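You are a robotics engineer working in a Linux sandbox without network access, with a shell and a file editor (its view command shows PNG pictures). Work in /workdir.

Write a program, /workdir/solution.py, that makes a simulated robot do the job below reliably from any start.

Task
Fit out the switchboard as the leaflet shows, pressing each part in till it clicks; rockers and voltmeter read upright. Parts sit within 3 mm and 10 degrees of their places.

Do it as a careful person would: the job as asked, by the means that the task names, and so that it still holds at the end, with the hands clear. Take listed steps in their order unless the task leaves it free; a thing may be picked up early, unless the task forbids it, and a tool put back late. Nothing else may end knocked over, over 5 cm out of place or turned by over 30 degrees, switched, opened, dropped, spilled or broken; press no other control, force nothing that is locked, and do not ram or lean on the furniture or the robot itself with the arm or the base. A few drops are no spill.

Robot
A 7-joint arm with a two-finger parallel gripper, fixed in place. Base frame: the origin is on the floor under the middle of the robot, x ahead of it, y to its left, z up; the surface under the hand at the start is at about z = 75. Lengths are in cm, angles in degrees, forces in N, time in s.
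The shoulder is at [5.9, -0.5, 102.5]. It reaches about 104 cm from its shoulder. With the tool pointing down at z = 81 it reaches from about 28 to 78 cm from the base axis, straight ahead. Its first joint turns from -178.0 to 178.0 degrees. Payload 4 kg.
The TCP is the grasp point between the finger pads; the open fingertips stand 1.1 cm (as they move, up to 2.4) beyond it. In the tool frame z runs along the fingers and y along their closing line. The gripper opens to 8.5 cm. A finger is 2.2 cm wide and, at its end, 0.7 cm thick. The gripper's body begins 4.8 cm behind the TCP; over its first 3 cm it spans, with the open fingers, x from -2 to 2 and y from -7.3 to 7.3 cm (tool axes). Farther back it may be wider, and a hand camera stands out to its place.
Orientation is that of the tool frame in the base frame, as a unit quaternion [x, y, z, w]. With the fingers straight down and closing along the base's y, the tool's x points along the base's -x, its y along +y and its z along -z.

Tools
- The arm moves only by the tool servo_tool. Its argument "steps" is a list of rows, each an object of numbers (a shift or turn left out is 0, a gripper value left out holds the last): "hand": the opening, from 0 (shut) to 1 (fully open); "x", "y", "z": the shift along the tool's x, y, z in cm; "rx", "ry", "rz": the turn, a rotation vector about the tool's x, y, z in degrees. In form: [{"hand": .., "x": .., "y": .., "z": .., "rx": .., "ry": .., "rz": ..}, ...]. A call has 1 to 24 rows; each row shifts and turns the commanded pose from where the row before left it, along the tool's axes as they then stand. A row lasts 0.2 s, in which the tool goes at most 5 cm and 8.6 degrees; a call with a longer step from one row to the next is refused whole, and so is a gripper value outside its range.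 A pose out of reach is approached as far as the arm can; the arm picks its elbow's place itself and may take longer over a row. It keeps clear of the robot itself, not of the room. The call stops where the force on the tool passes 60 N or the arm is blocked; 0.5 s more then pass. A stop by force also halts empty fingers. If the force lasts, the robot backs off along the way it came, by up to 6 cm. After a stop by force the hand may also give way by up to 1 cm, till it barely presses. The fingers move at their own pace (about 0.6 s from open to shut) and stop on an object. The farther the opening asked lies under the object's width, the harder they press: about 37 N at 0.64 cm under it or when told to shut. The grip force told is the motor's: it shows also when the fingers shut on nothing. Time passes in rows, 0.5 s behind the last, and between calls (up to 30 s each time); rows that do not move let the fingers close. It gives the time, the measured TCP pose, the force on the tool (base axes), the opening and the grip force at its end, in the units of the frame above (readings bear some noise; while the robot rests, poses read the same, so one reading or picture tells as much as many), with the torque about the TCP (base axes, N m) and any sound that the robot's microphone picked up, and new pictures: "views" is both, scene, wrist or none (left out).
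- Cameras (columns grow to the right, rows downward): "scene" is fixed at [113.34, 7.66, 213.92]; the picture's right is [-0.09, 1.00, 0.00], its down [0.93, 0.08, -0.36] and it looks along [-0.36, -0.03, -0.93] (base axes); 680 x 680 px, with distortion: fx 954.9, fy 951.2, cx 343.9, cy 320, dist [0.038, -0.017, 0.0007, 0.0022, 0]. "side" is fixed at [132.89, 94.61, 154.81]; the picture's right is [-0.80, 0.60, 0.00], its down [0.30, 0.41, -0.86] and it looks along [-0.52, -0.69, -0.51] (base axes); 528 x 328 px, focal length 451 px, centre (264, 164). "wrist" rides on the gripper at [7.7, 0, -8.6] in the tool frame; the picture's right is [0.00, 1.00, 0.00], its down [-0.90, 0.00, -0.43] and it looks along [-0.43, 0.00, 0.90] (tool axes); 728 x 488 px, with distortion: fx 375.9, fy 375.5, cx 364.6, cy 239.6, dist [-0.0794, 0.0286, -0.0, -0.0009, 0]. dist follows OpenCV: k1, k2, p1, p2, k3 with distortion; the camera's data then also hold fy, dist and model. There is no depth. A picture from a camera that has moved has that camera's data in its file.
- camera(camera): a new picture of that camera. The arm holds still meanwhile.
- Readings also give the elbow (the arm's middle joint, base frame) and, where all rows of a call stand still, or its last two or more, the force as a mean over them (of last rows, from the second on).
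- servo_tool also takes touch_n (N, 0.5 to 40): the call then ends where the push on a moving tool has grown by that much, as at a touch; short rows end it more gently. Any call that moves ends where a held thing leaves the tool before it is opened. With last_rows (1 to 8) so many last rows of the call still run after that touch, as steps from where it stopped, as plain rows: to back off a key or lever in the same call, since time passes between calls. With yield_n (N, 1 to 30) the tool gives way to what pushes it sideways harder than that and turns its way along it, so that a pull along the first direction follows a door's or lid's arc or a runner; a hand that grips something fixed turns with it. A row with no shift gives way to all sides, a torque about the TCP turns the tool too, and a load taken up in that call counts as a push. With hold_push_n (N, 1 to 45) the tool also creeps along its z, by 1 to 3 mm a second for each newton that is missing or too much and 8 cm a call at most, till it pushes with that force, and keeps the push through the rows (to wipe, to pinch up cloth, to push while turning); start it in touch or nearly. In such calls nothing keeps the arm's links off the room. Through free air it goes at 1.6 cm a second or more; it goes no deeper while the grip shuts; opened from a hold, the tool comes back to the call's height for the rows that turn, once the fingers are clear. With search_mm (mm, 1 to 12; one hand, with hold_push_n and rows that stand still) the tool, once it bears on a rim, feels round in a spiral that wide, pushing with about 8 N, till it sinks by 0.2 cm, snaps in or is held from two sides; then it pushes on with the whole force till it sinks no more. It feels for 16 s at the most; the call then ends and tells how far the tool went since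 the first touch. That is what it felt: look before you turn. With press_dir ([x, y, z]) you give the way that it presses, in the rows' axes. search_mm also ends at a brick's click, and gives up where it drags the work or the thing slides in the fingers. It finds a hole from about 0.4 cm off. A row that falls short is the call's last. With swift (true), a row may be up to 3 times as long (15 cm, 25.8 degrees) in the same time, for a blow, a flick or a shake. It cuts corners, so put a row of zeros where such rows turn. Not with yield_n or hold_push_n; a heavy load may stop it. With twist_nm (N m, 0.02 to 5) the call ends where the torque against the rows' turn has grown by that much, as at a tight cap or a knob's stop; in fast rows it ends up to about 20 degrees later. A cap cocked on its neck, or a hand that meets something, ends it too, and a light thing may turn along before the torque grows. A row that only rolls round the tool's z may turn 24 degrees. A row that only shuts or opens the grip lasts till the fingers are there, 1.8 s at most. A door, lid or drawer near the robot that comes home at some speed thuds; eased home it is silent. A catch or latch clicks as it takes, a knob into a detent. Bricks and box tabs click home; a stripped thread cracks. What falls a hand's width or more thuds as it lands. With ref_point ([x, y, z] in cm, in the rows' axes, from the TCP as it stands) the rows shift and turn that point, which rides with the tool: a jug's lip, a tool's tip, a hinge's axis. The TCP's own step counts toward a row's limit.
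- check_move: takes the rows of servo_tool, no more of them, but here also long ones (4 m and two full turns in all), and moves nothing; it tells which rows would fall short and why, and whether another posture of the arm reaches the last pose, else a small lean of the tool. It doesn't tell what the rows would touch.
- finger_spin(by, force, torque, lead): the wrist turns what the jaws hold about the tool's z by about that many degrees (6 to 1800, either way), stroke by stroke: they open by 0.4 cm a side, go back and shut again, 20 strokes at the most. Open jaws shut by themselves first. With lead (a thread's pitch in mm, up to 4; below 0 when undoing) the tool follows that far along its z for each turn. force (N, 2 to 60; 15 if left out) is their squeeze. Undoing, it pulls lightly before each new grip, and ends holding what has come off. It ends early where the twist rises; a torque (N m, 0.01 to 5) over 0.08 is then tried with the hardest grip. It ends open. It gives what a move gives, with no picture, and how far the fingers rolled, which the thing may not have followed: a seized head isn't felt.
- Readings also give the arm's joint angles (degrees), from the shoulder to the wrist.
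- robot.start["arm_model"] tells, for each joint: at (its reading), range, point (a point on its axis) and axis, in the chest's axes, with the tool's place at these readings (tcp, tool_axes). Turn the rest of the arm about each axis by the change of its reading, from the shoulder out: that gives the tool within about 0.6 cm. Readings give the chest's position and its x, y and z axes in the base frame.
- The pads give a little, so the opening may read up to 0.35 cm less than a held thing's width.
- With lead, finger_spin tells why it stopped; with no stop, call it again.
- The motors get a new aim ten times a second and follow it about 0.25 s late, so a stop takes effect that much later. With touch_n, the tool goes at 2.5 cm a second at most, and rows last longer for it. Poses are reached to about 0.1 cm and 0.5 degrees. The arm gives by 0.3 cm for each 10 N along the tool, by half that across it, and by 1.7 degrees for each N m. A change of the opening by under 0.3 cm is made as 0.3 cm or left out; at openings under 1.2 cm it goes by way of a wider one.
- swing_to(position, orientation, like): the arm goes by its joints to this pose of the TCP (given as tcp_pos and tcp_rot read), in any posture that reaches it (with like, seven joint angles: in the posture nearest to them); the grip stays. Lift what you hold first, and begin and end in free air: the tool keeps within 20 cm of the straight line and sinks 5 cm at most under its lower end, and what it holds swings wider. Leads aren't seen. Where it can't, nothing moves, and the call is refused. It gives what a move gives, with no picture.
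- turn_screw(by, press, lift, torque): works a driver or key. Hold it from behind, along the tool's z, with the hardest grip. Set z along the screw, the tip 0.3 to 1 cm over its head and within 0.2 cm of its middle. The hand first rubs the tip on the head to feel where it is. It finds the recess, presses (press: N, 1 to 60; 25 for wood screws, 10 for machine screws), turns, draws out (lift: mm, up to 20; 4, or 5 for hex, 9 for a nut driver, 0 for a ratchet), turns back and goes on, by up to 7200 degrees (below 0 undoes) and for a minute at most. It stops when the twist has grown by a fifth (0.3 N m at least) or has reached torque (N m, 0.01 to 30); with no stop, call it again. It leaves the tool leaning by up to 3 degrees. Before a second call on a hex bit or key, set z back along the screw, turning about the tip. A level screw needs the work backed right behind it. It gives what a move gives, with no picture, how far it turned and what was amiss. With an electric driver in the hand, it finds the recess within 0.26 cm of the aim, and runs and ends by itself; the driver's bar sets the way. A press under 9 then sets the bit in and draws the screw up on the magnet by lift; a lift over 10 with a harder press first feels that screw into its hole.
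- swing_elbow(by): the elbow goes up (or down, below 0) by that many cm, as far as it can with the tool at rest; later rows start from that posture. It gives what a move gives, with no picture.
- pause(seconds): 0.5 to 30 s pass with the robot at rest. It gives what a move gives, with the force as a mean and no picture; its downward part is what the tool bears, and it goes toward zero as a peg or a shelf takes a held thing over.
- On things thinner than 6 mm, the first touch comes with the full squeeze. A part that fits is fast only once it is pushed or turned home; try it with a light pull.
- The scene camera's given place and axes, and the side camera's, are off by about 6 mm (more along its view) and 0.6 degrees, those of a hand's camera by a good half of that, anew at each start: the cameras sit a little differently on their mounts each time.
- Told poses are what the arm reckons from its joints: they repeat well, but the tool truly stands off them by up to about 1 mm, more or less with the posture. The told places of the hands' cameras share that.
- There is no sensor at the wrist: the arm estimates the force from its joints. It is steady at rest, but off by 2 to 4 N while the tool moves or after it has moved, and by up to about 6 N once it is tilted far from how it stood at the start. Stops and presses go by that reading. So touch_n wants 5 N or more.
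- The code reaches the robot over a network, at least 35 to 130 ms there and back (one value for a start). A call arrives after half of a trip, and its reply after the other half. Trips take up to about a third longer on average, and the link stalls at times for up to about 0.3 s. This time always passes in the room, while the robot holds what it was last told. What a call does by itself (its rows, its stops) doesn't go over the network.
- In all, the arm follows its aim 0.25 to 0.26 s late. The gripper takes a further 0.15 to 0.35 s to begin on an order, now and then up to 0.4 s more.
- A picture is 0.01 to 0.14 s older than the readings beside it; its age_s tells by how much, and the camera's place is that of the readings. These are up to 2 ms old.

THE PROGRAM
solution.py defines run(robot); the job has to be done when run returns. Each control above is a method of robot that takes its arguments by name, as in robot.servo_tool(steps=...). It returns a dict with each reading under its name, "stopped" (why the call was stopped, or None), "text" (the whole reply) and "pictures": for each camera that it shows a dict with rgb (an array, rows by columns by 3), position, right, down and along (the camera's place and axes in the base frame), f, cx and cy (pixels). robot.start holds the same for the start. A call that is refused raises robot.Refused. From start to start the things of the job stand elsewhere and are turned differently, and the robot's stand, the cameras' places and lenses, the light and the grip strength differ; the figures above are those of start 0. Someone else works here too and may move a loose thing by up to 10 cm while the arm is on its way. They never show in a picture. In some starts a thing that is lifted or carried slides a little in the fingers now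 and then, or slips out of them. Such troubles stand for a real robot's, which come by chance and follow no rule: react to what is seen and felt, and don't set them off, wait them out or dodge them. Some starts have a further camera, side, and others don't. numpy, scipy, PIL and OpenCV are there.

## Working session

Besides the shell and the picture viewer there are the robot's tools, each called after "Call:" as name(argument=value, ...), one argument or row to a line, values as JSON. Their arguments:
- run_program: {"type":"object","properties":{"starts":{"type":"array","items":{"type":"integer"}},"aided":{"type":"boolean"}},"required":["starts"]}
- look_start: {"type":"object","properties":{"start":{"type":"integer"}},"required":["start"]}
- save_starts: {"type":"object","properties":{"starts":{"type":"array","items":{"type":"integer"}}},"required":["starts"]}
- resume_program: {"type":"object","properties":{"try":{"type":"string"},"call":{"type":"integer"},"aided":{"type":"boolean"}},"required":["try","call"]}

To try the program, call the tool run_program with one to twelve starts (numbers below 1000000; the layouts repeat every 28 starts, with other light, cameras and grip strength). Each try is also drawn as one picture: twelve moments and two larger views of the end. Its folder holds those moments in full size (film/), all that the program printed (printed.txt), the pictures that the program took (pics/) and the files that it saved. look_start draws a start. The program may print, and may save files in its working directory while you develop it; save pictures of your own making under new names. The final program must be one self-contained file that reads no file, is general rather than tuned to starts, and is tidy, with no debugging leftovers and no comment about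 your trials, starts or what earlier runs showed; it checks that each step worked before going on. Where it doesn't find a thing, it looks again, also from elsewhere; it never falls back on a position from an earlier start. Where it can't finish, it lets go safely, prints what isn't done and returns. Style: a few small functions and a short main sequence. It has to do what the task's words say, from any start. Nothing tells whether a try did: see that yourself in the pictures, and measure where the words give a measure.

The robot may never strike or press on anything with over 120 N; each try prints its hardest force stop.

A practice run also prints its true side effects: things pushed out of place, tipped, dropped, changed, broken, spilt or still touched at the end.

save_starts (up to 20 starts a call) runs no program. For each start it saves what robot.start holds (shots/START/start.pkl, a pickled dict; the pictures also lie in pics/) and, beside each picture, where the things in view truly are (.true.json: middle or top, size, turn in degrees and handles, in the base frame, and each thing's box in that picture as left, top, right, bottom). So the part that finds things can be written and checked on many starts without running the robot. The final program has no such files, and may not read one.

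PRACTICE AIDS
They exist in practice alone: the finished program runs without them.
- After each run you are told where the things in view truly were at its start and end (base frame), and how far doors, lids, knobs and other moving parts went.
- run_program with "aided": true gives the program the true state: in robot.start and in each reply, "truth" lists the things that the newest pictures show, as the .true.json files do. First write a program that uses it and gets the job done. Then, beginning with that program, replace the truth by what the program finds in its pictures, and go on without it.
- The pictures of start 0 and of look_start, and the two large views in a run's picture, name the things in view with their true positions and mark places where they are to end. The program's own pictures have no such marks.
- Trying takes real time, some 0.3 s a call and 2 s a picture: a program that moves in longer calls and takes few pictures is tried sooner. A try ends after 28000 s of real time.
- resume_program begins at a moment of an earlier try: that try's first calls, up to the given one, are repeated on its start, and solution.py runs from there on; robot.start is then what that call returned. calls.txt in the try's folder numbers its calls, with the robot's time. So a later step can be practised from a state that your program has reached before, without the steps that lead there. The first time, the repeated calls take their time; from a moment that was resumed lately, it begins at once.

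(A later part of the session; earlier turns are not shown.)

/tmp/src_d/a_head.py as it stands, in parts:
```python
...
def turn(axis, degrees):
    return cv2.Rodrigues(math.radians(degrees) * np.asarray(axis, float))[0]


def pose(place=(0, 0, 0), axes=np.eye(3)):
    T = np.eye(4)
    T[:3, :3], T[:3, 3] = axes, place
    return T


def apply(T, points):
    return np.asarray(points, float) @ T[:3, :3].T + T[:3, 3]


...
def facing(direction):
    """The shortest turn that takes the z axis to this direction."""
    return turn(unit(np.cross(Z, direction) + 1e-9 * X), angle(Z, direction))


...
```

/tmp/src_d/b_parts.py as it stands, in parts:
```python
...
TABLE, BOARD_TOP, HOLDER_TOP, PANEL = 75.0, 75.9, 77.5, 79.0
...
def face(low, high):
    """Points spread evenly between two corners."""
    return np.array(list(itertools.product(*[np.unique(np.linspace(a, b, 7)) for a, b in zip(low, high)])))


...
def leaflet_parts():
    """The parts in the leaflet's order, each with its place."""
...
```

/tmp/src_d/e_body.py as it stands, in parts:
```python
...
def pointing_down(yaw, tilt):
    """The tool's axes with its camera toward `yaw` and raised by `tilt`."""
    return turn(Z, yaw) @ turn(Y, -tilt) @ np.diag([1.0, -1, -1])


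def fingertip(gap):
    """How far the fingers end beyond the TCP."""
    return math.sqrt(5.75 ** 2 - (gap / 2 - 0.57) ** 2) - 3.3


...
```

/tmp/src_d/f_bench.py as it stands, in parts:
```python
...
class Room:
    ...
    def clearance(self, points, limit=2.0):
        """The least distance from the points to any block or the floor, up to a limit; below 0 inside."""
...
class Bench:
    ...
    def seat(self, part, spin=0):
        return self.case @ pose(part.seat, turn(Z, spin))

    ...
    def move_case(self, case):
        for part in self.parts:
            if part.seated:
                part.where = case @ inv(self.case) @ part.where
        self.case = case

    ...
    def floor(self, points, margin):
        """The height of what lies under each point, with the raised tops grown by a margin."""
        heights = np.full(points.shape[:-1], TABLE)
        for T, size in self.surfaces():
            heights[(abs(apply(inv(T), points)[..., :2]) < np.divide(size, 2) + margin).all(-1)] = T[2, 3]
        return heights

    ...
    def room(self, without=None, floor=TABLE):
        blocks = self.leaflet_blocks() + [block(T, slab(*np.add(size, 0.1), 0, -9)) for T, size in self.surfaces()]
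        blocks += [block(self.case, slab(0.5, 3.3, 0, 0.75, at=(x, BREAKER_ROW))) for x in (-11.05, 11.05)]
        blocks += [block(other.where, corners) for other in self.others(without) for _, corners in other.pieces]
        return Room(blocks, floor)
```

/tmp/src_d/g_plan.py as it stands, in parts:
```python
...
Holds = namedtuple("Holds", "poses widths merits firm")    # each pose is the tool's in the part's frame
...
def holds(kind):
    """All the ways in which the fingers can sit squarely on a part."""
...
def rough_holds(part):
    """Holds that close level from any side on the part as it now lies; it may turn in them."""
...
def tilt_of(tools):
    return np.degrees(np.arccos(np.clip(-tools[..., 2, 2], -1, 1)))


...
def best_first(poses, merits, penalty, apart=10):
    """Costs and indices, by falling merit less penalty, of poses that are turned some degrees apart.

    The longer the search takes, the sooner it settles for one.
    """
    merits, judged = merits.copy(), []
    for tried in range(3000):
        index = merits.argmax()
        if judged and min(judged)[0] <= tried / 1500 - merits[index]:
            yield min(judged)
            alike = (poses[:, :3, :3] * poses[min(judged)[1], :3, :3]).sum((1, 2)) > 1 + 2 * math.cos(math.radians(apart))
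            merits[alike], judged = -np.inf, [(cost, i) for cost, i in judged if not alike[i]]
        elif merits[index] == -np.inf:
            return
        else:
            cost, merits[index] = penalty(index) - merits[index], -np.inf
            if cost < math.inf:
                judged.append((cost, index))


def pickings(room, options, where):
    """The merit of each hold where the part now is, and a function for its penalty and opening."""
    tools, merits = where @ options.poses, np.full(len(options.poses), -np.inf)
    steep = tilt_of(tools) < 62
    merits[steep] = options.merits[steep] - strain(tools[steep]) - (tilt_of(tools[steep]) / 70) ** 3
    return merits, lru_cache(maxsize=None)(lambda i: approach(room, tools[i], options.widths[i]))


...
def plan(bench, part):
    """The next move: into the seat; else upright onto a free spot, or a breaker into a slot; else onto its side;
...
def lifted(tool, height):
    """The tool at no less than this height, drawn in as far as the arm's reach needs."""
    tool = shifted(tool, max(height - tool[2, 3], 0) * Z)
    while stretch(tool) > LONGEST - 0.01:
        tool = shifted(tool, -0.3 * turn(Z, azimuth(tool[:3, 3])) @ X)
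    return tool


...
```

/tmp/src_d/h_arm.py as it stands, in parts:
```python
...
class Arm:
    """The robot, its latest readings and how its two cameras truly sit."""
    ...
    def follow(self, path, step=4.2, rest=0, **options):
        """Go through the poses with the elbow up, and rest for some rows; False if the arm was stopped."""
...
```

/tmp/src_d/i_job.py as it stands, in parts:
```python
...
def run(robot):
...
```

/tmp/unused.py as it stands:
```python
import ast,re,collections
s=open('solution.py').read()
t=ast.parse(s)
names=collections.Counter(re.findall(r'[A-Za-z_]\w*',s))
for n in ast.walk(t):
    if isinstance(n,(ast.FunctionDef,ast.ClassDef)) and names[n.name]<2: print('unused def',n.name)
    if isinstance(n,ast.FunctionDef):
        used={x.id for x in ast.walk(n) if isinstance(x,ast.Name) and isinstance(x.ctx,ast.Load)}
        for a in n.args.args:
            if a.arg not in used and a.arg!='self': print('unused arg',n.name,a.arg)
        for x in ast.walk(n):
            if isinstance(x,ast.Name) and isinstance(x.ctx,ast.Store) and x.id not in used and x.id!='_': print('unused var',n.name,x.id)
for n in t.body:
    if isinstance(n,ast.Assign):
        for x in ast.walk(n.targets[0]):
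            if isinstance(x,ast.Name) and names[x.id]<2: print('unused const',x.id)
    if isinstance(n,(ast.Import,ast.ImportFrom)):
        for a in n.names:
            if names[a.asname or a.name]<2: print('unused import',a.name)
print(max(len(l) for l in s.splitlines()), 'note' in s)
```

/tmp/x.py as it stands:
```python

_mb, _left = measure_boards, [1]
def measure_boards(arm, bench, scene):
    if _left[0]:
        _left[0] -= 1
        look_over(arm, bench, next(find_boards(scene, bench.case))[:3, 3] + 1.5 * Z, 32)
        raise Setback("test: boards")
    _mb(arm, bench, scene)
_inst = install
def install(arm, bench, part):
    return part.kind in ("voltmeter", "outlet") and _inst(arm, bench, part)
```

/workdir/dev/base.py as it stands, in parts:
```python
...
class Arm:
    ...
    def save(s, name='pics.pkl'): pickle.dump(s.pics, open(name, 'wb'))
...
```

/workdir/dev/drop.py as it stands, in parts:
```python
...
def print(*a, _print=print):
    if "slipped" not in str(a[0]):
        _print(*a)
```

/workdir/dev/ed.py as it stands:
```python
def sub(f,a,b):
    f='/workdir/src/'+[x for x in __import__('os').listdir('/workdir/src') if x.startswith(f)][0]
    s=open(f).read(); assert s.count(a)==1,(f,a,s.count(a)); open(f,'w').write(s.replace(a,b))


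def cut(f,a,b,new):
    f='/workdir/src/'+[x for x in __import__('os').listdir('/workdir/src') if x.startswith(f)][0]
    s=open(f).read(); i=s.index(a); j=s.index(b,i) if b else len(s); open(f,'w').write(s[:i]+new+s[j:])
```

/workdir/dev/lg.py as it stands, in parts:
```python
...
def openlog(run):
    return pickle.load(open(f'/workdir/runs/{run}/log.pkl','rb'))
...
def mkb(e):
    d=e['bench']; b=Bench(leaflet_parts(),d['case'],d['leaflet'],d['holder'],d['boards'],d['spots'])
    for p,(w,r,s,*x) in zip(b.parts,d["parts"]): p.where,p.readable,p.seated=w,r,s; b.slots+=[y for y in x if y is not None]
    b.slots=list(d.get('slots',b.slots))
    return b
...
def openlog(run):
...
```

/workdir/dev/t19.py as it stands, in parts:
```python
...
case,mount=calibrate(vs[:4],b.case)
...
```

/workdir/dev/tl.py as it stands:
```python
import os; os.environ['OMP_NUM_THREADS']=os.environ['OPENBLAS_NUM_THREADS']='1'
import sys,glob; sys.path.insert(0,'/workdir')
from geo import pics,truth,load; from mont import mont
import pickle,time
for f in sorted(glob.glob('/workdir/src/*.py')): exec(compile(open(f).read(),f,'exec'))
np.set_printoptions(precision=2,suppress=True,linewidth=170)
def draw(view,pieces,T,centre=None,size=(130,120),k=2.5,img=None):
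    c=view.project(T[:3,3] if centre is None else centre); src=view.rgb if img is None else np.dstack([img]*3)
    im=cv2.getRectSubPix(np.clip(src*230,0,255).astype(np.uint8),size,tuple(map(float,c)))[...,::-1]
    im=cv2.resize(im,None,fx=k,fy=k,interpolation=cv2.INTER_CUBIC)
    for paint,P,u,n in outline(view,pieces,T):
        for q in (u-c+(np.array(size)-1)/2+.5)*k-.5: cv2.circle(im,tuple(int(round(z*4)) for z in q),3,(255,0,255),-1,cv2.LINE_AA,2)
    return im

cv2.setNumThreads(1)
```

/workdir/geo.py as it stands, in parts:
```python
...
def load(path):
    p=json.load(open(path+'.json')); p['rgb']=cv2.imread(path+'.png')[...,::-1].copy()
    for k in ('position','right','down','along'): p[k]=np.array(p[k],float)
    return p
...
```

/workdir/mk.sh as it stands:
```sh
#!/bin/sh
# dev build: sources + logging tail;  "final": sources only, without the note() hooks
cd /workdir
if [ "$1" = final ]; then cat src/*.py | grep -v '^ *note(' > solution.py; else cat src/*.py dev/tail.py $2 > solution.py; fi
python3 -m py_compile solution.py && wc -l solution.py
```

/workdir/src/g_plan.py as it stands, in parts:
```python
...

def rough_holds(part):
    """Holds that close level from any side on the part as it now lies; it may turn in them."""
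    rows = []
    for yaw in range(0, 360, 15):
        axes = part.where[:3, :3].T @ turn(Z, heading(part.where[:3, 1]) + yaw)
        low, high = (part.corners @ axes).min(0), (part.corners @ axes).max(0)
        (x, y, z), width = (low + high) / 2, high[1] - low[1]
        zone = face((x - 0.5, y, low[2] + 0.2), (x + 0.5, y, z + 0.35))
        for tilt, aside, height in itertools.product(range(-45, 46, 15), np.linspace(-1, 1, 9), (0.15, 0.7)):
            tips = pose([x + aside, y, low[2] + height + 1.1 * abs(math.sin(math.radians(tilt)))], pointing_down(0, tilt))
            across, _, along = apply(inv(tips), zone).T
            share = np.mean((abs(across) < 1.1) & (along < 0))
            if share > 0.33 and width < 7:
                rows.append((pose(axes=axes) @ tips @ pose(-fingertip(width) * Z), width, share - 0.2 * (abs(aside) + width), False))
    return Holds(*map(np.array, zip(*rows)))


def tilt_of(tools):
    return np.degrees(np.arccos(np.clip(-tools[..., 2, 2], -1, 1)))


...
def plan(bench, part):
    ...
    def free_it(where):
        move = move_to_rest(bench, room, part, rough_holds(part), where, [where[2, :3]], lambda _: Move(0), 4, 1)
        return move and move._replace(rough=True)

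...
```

```bash
cd /workdir && cat > dev/t20.py <<'E'
# share of dropped-breaker poses that can be taken at all:  t20.py [full]
exec(open('/workdir/dev/lg.py').read())
full='full' in sys.argv
def make(run):
    L,P=openlog(run); rng=np.random.default_rng(int(run[-3:])); out=[]
    for region in ['gap']*5+['panel']*3:
        n=rng.integers(8,13)
        k=[i for i,e in enumerate(L) if e['part']==n and e['tag']=='hover'][0]
        b=mkb(L[k]); part=b.parts[n]; room=b.room(part); a,c=part.where[:3,3],b.seat(part)[:3,3]
        b.slots.append(part.where)
        pts=np.vstack([face((-.35,-1,-.85),(.35,1,1.85)),part.corners])
        for _ in range(5000):
            p=a+(c-a)*rng.random()+np.r_[rng.normal(0,3,2),0]
            fl=b.floor(p[None],0)[0]
            if fl!=(TABLE if region=='gap' else PANEL): continue
            T=pose(p,turn(Z,rng.uniform(0,360))@facing([X,-X,Y,-Y,X,-X][rng.integers(6)]).T)@pose(-part.middle)
            T[2,3]+=fl+0.01-apply(T,part.corners)[:,2].min()
            if room.clearance(apply(T,pts))>=0 and np.ptp(b.floor(apply(T,part.corners),0))==0: break
        else: continue
        part.where=T
        out.append((run[4:],region,n,dict(L[k]['bench'],parts=[(p.where,p.readable,p.seated) for p in b.parts],slots=b.slots)))
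    return out
def test(c):
    b=mkb(dict(bench=c[3])); part=b.parts[c[2]]; room=b.room(part); res=''
    for name,opts in (('holds',holds('breaker')),('rough',rough_holds(part))):
        merits,picking=pickings(room,opts,part.where)
        rank=next((r for r,i in enumerate(np.argsort(-merits)) if np.isfinite(merits[i]) and picking(i)[0]<math.inf),None)
        if rank is not None: res=f'{name} {rank}/{np.isfinite(merits).sum()}'; break
    loc=apply(inv(b.case),part.centre); w=np.maximum(abs(loc[:2])-[12.5,10.5],0)
    bd=min(norm(np.maximum(abs(apply(inv(B),part.centre)[:2])-[12,13],0)) for B in b.boards)
    s=f"{c[0]} {c[1]} {'flat' if abs(part.where[2,0])>.9 else 'edge'} at {loc[:2].round(1)} wall {norm(w):.1f} board {bd:.1f}: {res or 'NONE'}"
    if full and res.startswith('rough'):
        t=time.process_time(); m=plan(b,part); s+=f" plan {'ok' if m else 'NONE'} {time.process_time()-t:.0f}s"
    return s
import multiprocessing as mp
with mp.Pool(2) as p:
    if not os.path.exists('/tmp/t20.pkl'):
        pickle.dump(sum(p.map(make,[r for r in sorted(os.listdir('runs')) if r.startswith(('025','026'))]),[]),open('/tmp/t20.pkl','wb'))
    C=pickle.load(open('/tmp/t20.pkl','rb'))
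    R=p.map(test,C,1)
    for s in R:
        if 'NONE' in s or (full and 'rough' in s): print(s)
    for reg in ('gap','panel'): print(reg,[sum(reg in s and k in s for s in R) for k in ('holds','rough','NONE')])
E
time timeout 560 python dev/t20.py
```

```text
start101 gap edge at [13.3 -0.2] wall 0.8 board 1.9: NONE
start101 gap flat at [  2.9 -12.9] wall 2.4 board 12.8: NONE
start101 gap flat at [13.7  0.6] wall 1.2 board 1.5: NONE
start102 gap flat at [ -1.4 -12.8] wall 2.3 board 2.7: NONE
start103 gap edge at [-13.3  -7.6] wall 0.8 board 2.4: NONE
start104 gap edge at [13.7 -4.9] wall 1.2 board 1.4: NONE
start104 gap edge at [13.8 -2.7] wall 1.3 board 1.3: NONE
start104 gap edge at [14.  -2.6] wall 1.5 board 1.0: NONE
start111 gap flat at [15.8  3.4] wall 3.3 board 1.3: NONE
start111 gap flat at [ 10.4 -12.7] wall 2.2 board 6.8: NONE
start116 gap edge at [14.6  3.6] wall 2.1 board 0.6: NONE
start116 gap edge at [14.  -3.7] wall 1.5 board 1.3: NONE
start119 gap edge at [13.6 -0.6] wall 1.1 board 1.1: NONE
start121 gap edge at [13.2 -1.4] wall 0.7 board 0.9: NONE
gap [39, 57, 14]
panel [47, 16, 0]
real	3m2.753s
user	3m32.167s
sys	2m20.217s
```

```bash
cd /workdir && cat > /tmp/e.py <<'E'
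import sys; sys.path.insert(0,'/workdir/dev')
from ed import *
cut('g_','def rough_holds(part):','def tilt_of(','''def rough_holds(part, case):
    """Holds that close level on the part as it now lies, along the case's walls or at any slant; it may turn in them."""
    rows = []
    for yaw in range(0, 360, 15):
        axes = part.where[:3, :3].T @ case[:3, :3] @ turn(Z, yaw)
        low, high = (part.corners @ axes).min(0), (part.corners @ axes).max(0)
        (x, y, z), width = (low + high) / 2, high[1] - low[1]
        zone = face((x - 0.5, y, low[2] + 0.2), (x + 0.5, y, high[2] if part.kind == "breaker" else z + 0.35))
        for tilt, aside, height in itertools.product(range(-45, 46, 15), np.linspace(-1.25, 1.25, 11), (0.15, 0.6, 1.05)):
            tips = pose([x + aside, y, low[2] + height + 1.1 * abs(math.sin(math.radians(tilt)))], pointing_down(0, tilt))
            across, _, along = apply(inv(tips), zone).T
            share = np.mean((abs(across) < 1.1) & (along < 0))
            if share > 0.25 and width < 7:
                rows.append((pose(axes=axes) @ tips @ pose(-fingertip(width) * Z), width, share - 0.2 * (abs(aside) + width), False))
    return Holds(*map(np.array, zip(*rows)))


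''')
sub('g_','rough_holds(part), where','rough_holds(part, bench.case), where')
E
python /tmp/e.py; sed -i 's/rough_holds(part)/rough_holds(part,b.case)/' dev/t19.py dev/t20.py; python dev/t19.py | grep -v '^ *\[\|^Move'; time timeout 500 python dev/t20.py
```

```text
holds 3832 147 0
rough 3960 2900 28
  w 3.28 merit -0.66 rank 2674 (np.float64(0.12301118188667183), np.float64(4.781983094418308)) tilt 0.0
  w 3.28 merit -0.66 rank 2688 (np.float64(0.12301118188667183), np.float64(4.781983094418308)) tilt 0.0
  w 3.28 merit -0.19 rank 1234 (np.float64(0.6775005493334689), np.float64(4.781983094418308)) tilt 15.0
  w 3.28 merit -0.51 rank 2290 (np.float64(0.37750054933346255), np.float64(4.781983094418308)) tilt 15.0
  w 3.28 merit -0.22 rank 1321 (np.float64(0.6775005493334668), np.float64(4.781983094418308)) tilt 15.0
  w 3.28 merit -0.53 rank 2384 (np.float64(0.37750054933346255), np.float64(4.781983094418308)) tilt 15.0
  w 3.28 merit -0.51 rank 2287 (np.float64(0.4230111818866654), np.float64(4.781983094418308)) tilt 0.0
  w 3.28 merit -0.51 rank 2301 (np.float64(0.4230111818866654), np.float64(4.781983094418308)) tilt 0.0
start101 gap flat at [  2.9 -12.9] wall 2.4 board 12.8: NONE
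start101 gap flat at [13.7  0.6] wall 1.2 board 1.5: NONE
start102 gap flat at [ -1.4 -12.8] wall 2.3 board 2.7: NONE
start111 gap flat at [15.8  3.4] wall 3.3 board 1.3: NONE
start111 gap flat at [ 10.4 -12.7] wall 2.2 board 6.8: NONE
start121 gap edge at [13.2 -1.4] wall 0.7 board 0.9: NONE
gap [39, 65, 6]
panel [47, 16, 0]
real	3m34.569s
user	4m8.706s
sys	2m31.244s
```

```bash
cd /workdir && sed -i 's/for tried in range(3000):/for tried in range(5000):/' src/g_plan.py && cat >> dev/t19.py <<'E'
b.move_case(case)
data=dict(case=b.case,leaflet=b.leaflet,holder=b.holder,boards=b.boards,spots=b.spots,slots=b.slots,parts=[(p.where,p.readable,p.seated) for p in b.parts],mounts={'wrist':mount})
open('/tmp/x.py','w').write(f'''
DATA = pickle.loads({pickle.dumps(data)!r})
def _run(robot):
    arm, bench = Arm(robot), Bench(leaflet_parts(), DATA["case"], DATA["leaflet"], DATA["holder"], DATA["boards"], DATA["spots"], DATA["slots"])
    arm.mounts.update(DATA["mounts"])
    for p, (p.where, p.readable, p.seated) in zip(bench.parts, DATA["parts"]): pass
    for part in [p for p in bench.parts if not p.seated][:1]:
        part.setbacks = 1
        print(part.name, install(arm, bench, part))
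    arm.follow([lifted(arm.tool, PANEL + 16)])
''')
E
python dev/t19.py >/dev/null; ./mk.sh dev /tmp/x.py
```

```text
1793 solution.py
```

Call:
resume_program(
  try="runs/030_start135",
  call=413,
  aided=true,
)

```text
start 135: the program ran to its end; ended at 756 s after 77 calls; force stops 0; side effects: none; picture: runs/031_start135/film.png
truly, at the start (base frame, cm): switchboard case middle [46.5, -51.8, 77.3], turned 48.0 degrees; round voltmeter middle [24.5, -68.2, 77.4], turned 104.0 degrees; black power outlet middle [28.7, -78.1, 77.4], turned 45.0 degrees; red outlet cap middle [34.3, -72.5, 76.8], turned 45.0 degrees; green rocker middle [19.1, -64.7, 77.1], turned -121.0 degrees; white rocker middle [17.4, -68.7, 77.1], turned 48.0 degrees; blue rocker middle [22.3, -54.0, 76.6], turned 135.0 degrees; red rocker middle [27.8, -58.8, 77.1], turned -48.0 degrees; yellow rocker middle [35.4, -66.2, 77.1], turned 160.0 degrees; orange breaker middle [69.7, -25.9, 77.5], turned 45.0 degrees; orange breaker middle [63.5, -32.2, 77.5], turned 45.0 degrees; red breaker middle [60.5, -35.3, 77.5], turned 45.0 degrees; red breaker middle [72.8, -22.8, 77.5], turned 45.0 degrees; blue breaker middle [66.6, -29.0, 77.5], turned 45.0 degrees; clear breaker cover middle [60.6, -23.1, 77.3], turned 45.0 degrees; switchboard leaflet middle [33.7, -26.2, 88.3], turned 42.0 degrees
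truly, at the end (base frame, cm): switchboard case middle [46.5, -51.8, 77.3], turned 48.0 degrees; round voltmeter middle [38.1, -51.0, 78.8], turned 48.0 degrees; black power outlet middle [44.8, -43.6, 78.8], turned 94.0 degrees; red outlet cap middle [44.8, -43.6, 80.4], turned 74.0 degrees; green rocker middle [40.3, -58.1, 78.9], turned 48.0 degrees; white rocker middle [43.2, -54.8, 78.9], turned 48.0 degrees; blue rocker middle [46.2, -51.6, 78.9], turned 48.0 degrees; red rocker middle [49.1, -48.3, 78.9], turned 48.0 degrees; yellow rocker middle [52.1, -45.0, 78.9], turned 48.0 degrees; orange breaker middle [48.3, -59.4, 79.2], turned 48.0 degrees; orange breaker middle [45.3, -62.7, 79.2], turned 48.0 degrees; red breaker middle [51.2, -56.1, 79.2], turned 48.0 degrees; red breaker middle [54.2, -52.9, 79.2], turned 48.0 degrees; blue breaker middle [66.7, -29.0, 77.5], turned 45.0 degrees; clear breaker cover middle [60.7, -23.1, 77.3], turned 45.0 degrees; breaker board middle [66.7, -29.0, 76.2], turned 45.0 degrees
red breaker True
t 756.3 pics 16
```

```bash
cd /workdir && (time timeout 540 python dev/t17.py 022,023 $( [ -f /tmp/t17.pkl ] && echo cached )) 2>&1 | cut -c1-190; python - <<'E'
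import glob
from PIL import Image
import numpy as np
f=sorted(glob.glob('/workdir/runs/030_start141/pics/*_wrist.png'))[14:20]
print(f)
ims=[np.array(Image.open(x).convert('RGB').resize((485,325))) for x in f]
Image.fromarray(np.vstack([np.hstack(ims[0:3]),np.hstack(ims[3:6])])).save('/tmp/s1.png')
E
```

```text
start56:11 voltmeter up [0.84 0.49 0.24] at [ -4.6 -12.4  -2.3] r 52 -> ROUGH mat w4.1 tilt 0>0 up [0.84 0.49 0.24] cost 0.51 cpu 10.0
start56:89 blue rocker up [ 0. -0. -1.] at [  3.2 -19.4  -1.5] r 60 -> ROUGH mat w2.5 tilt 0>0 up [-0.  0. -1.] cost -0.33 cpu 1.5
start56:141 orange breaker up [ 1. -0.  0.] at [-8.6 12.1 -3.6] r 52 -> ROUGH mat w3.7 tilt 0>0 up [ 1. -0.  0.] cost 1.19 cpu 5.3
start56:155 red breaker up [-1.  0. -0.] at [-4.9 13.4 -3.6] r 56 -> ROUGH mat w3.7 tilt 0>0 up [-1. -0. -0.] cost 1.08 cpu 5.3
start59:89 yellow rocker up [-0. -0. -1.] at [-22.4  10.5  -1.5] r 61 -> ROUGH mat w2.7 tilt 0>0 up [-0. -0. -1.] cost -0.40 cpu 1.4
start59:114 orange breaker up [ 0.94 -0.22 -0.25] at [14.6  1.  -3.3] r 67 -> ROUGH mat w3.5 tilt 0>0 up [ 0.94 -0.22 -0.25] cost 0.57 cpu 2.2
start59:142 red breaker up [ 1.  0. -0.] at [15.1 -2.4 -3.6] r 70 -> NONE cpu 3.2
start63:97 orange breaker up [ 1. -0.  0.] at [14.1 -8.8 -3.6] r 66 -> NONE cpu 3.6
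start64:11 voltmeter up [ 0. -0. -1.] at [ 0.9 15.4 -2.5] r 57 -> ROUGH mat w3.7 tilt 0>0 up [-0.  0. -1.] cost -0.00 cpu 3.0
start64:156 red breaker up [ 1.  0. -0.] at [  3.2 -13.6  -3.6] r 56 -> ROUGH mat w3.0 tilt 0>0 up [ 1. -0. -0.] cost 0.37 cpu 3.8
start73:76 red rocker up [ 0.  0. -1.] at [-2.6 17.1 -2.4] r 50 -> ROUGH mat w4.7 tilt 0>0 up [ 0. -0. -1.] cost 0.68 cpu 2.8
start73:166 orange breaker up [-1. -0.  0.] at [ 9.2 -3.3  0.4] r 70 -> ROUGH mat w3.4 tilt 0>0 up [-1. -0.  0.] cost 1.09 cpu 4.9
start73:178 red breaker up [-0.82 -0.56 -0.05] at [ 9.5 -4.6  0.8] r 71 -> ROUGH mat w3.4 tilt 15>15 up [-0.82 -0.56 -0.05] cost 0.12 cpu 2.4
start79:60 red rocker up [-0.03  0.13 -0.99] at [-10.7  13.4  -2.7] r 56 -> ROUGH mat w2.5 tilt 15>15 up [-0.03  0.13 -0.99] cost 0.57 cpu 1.7
start82:91 blue rocker up [ 0.02  0.38 -0.93] at [-0.2 18.8 -2.2] r 72 -> ROUGH mat w3.2 tilt 15>15 up [ 0.02  0.38 -0.93] cost 0.08 cpu 1.1
start84:110 orange breaker up [-1. -0.  0.] at [-5.3 22.8 -2.7] r 60 -> ROUGH mat w3.4 tilt 0>0 up [-1. -0.  0.] cost 1.20 cpu 4.2
start84:115 orange breaker up [1. 0. 0.] at [-5.4 24.2 -2.7] r 61 -> ROUGH mat w3.4 tilt 0>0 up [ 1. -0.  0.] cost 1.23 cpu 4.3
start84:180 red breaker up [-1. -0.  0.] at [-14.8  34.6  -2.7] r 60 -> ROUGH mat w3.6 tilt 0>0 up [-1. -0.  0.] cost 0.91 cpu 5.4
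start85:130 red breaker up [-1.  0. -0.] at [ -1.6 -15.3  -3.6] r 57 -> ROUGH mat w3.7 tilt 0>0 up [-1. -0. -0.] cost 0.59 cpu 3.4
start85:150 red breaker up [-1.  0.  0.] at [  3.  -13.1  -3.6] r 52 -> ROUGH mat w2.2 tilt 0>0 up [-1. -0.  0.] cost 0.33 cpu 4.3
start86:236 red breaker up [-1. -0.  0.] at [ 3.1 -5.   0.4] r 74 -> ROUGH mat w3.0 tilt 15>15 up [-1. -0.  0.] cost 2.23 cpu 3.1
start90:13 voltmeter up [ 0.97 -0.    0.24] at [-15.3   2.2  -2.3] r 53 -> ROUGH mat w3.8 tilt 0>0 up [ 0.97 -0.    0.24] cost 0.72 cpu 9.7
start91:30 green rocker up [-0.44 -0.8   0.41] at [-14.7   7.5  -1.4] r 54 -> ROUGH mat w4.6 tilt 0>0 up [-0.44 -0.8   0.41] cost 0.72 cpu 4.6
start91:150 orange breaker up [-1. -0.  0.] at [6.8 4.2 0.4] r 53 -> NONE cpu 6.6
start91:166 red breaker up [-1. -0.  0.] at [ 5.5 -3.4  0.4] r 61 -> ROUGH mat w3.4 tilt 0>0 up [-1. -0.  0.] cost 0.46 cpu 8.3
start91:186 blue breaker up [-1. -0. -0.] at [10.7 -3.3  0.4] r 61 -> ROUGH mat w2.5 tilt 0>0 up [-1. -0. -0.] cost 0.27 cpu 2.3
start95:44 white rocker up [ 0.  0. -1.] at [-19.3   3.8  -1.5] r 58 -> ROUGH mat w3.0 tilt 0>0 up [ 0. -0. -1.] cost -0.18 cpu 1.3
start95:103 orange breaker up [-0. -1. -0.] at [14.4 -3.5 -3. ] r 60 -> ROUGH mat w3.3 tilt 0>0 up [-0. -1. -0.] cost 0.60 cpu 4.8
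start95:210 red breaker up [-1. -0. -0.] at [18.3  1.6 -2.7] r 56 -> ROUGH mat w3.7 tilt 0>0 up [-1. -0. -0.] cost 0.32 cpu 3.8
start95:240 blue breaker up [-1.  0. -0.] at [14.  -2.6 -3.6] r 60 -> ROUGH mat w3.7 tilt 0>0 up [-1. -0. -0.] cost 1.27 cpu 5.6
139

real	3m5.847s
user	5m56.922s
sys	0m3.904s
['/workdir/runs/030_start141/pics/059_wrist.png', '/workdir/runs/030_start141/pics/061_wrist.png', '/workdir/runs/030_start141/pics/065_wrist.png', '/workdir/runs/030_start141/pics/074_wrist.png', '/workdir/runs/030_start141/pics/077_wrist.png', '/workdir/runs/030_start141/pics/080_wrist.png']
```

View /tmp/s1.png

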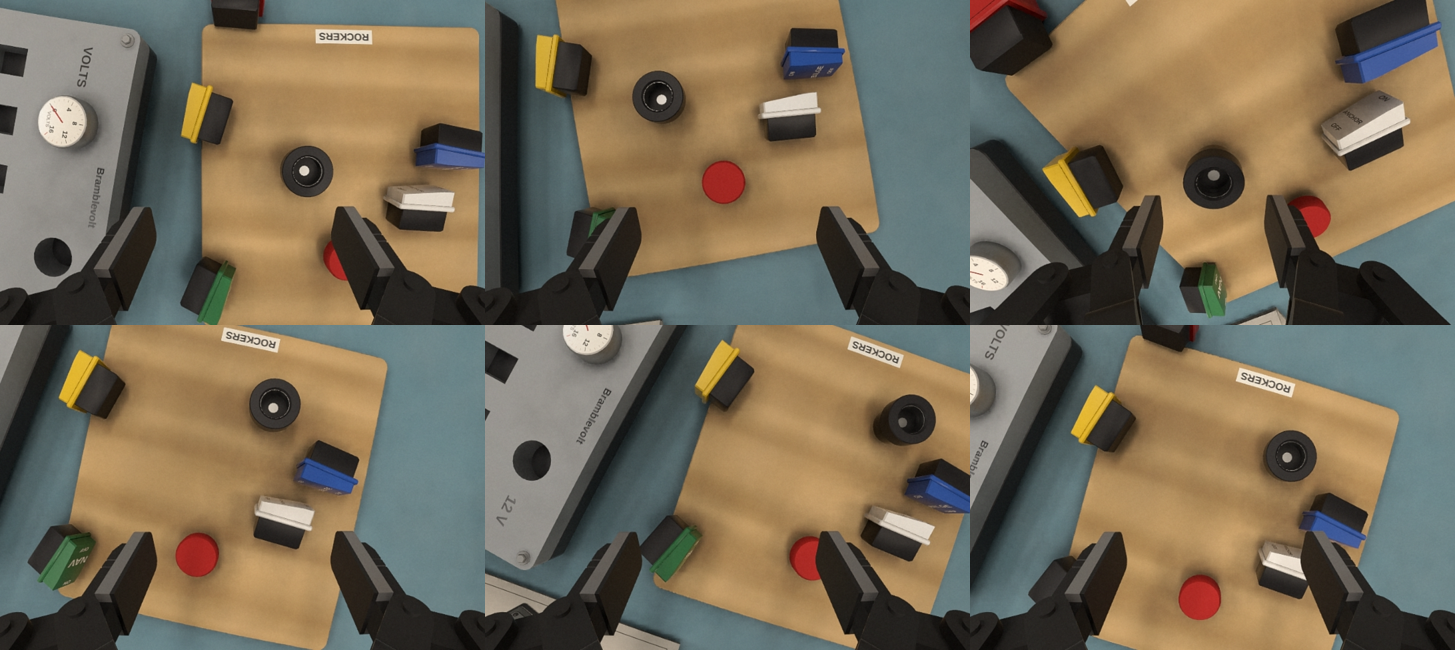

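```bash
cd /workdir && ./mk.sh final && python /tmp/unused.py && md5sum solution.py
```

```text
1659 solution.py
unused def run
143 False
d004082eed645e7a419670ac71a95b53  solution.py
```

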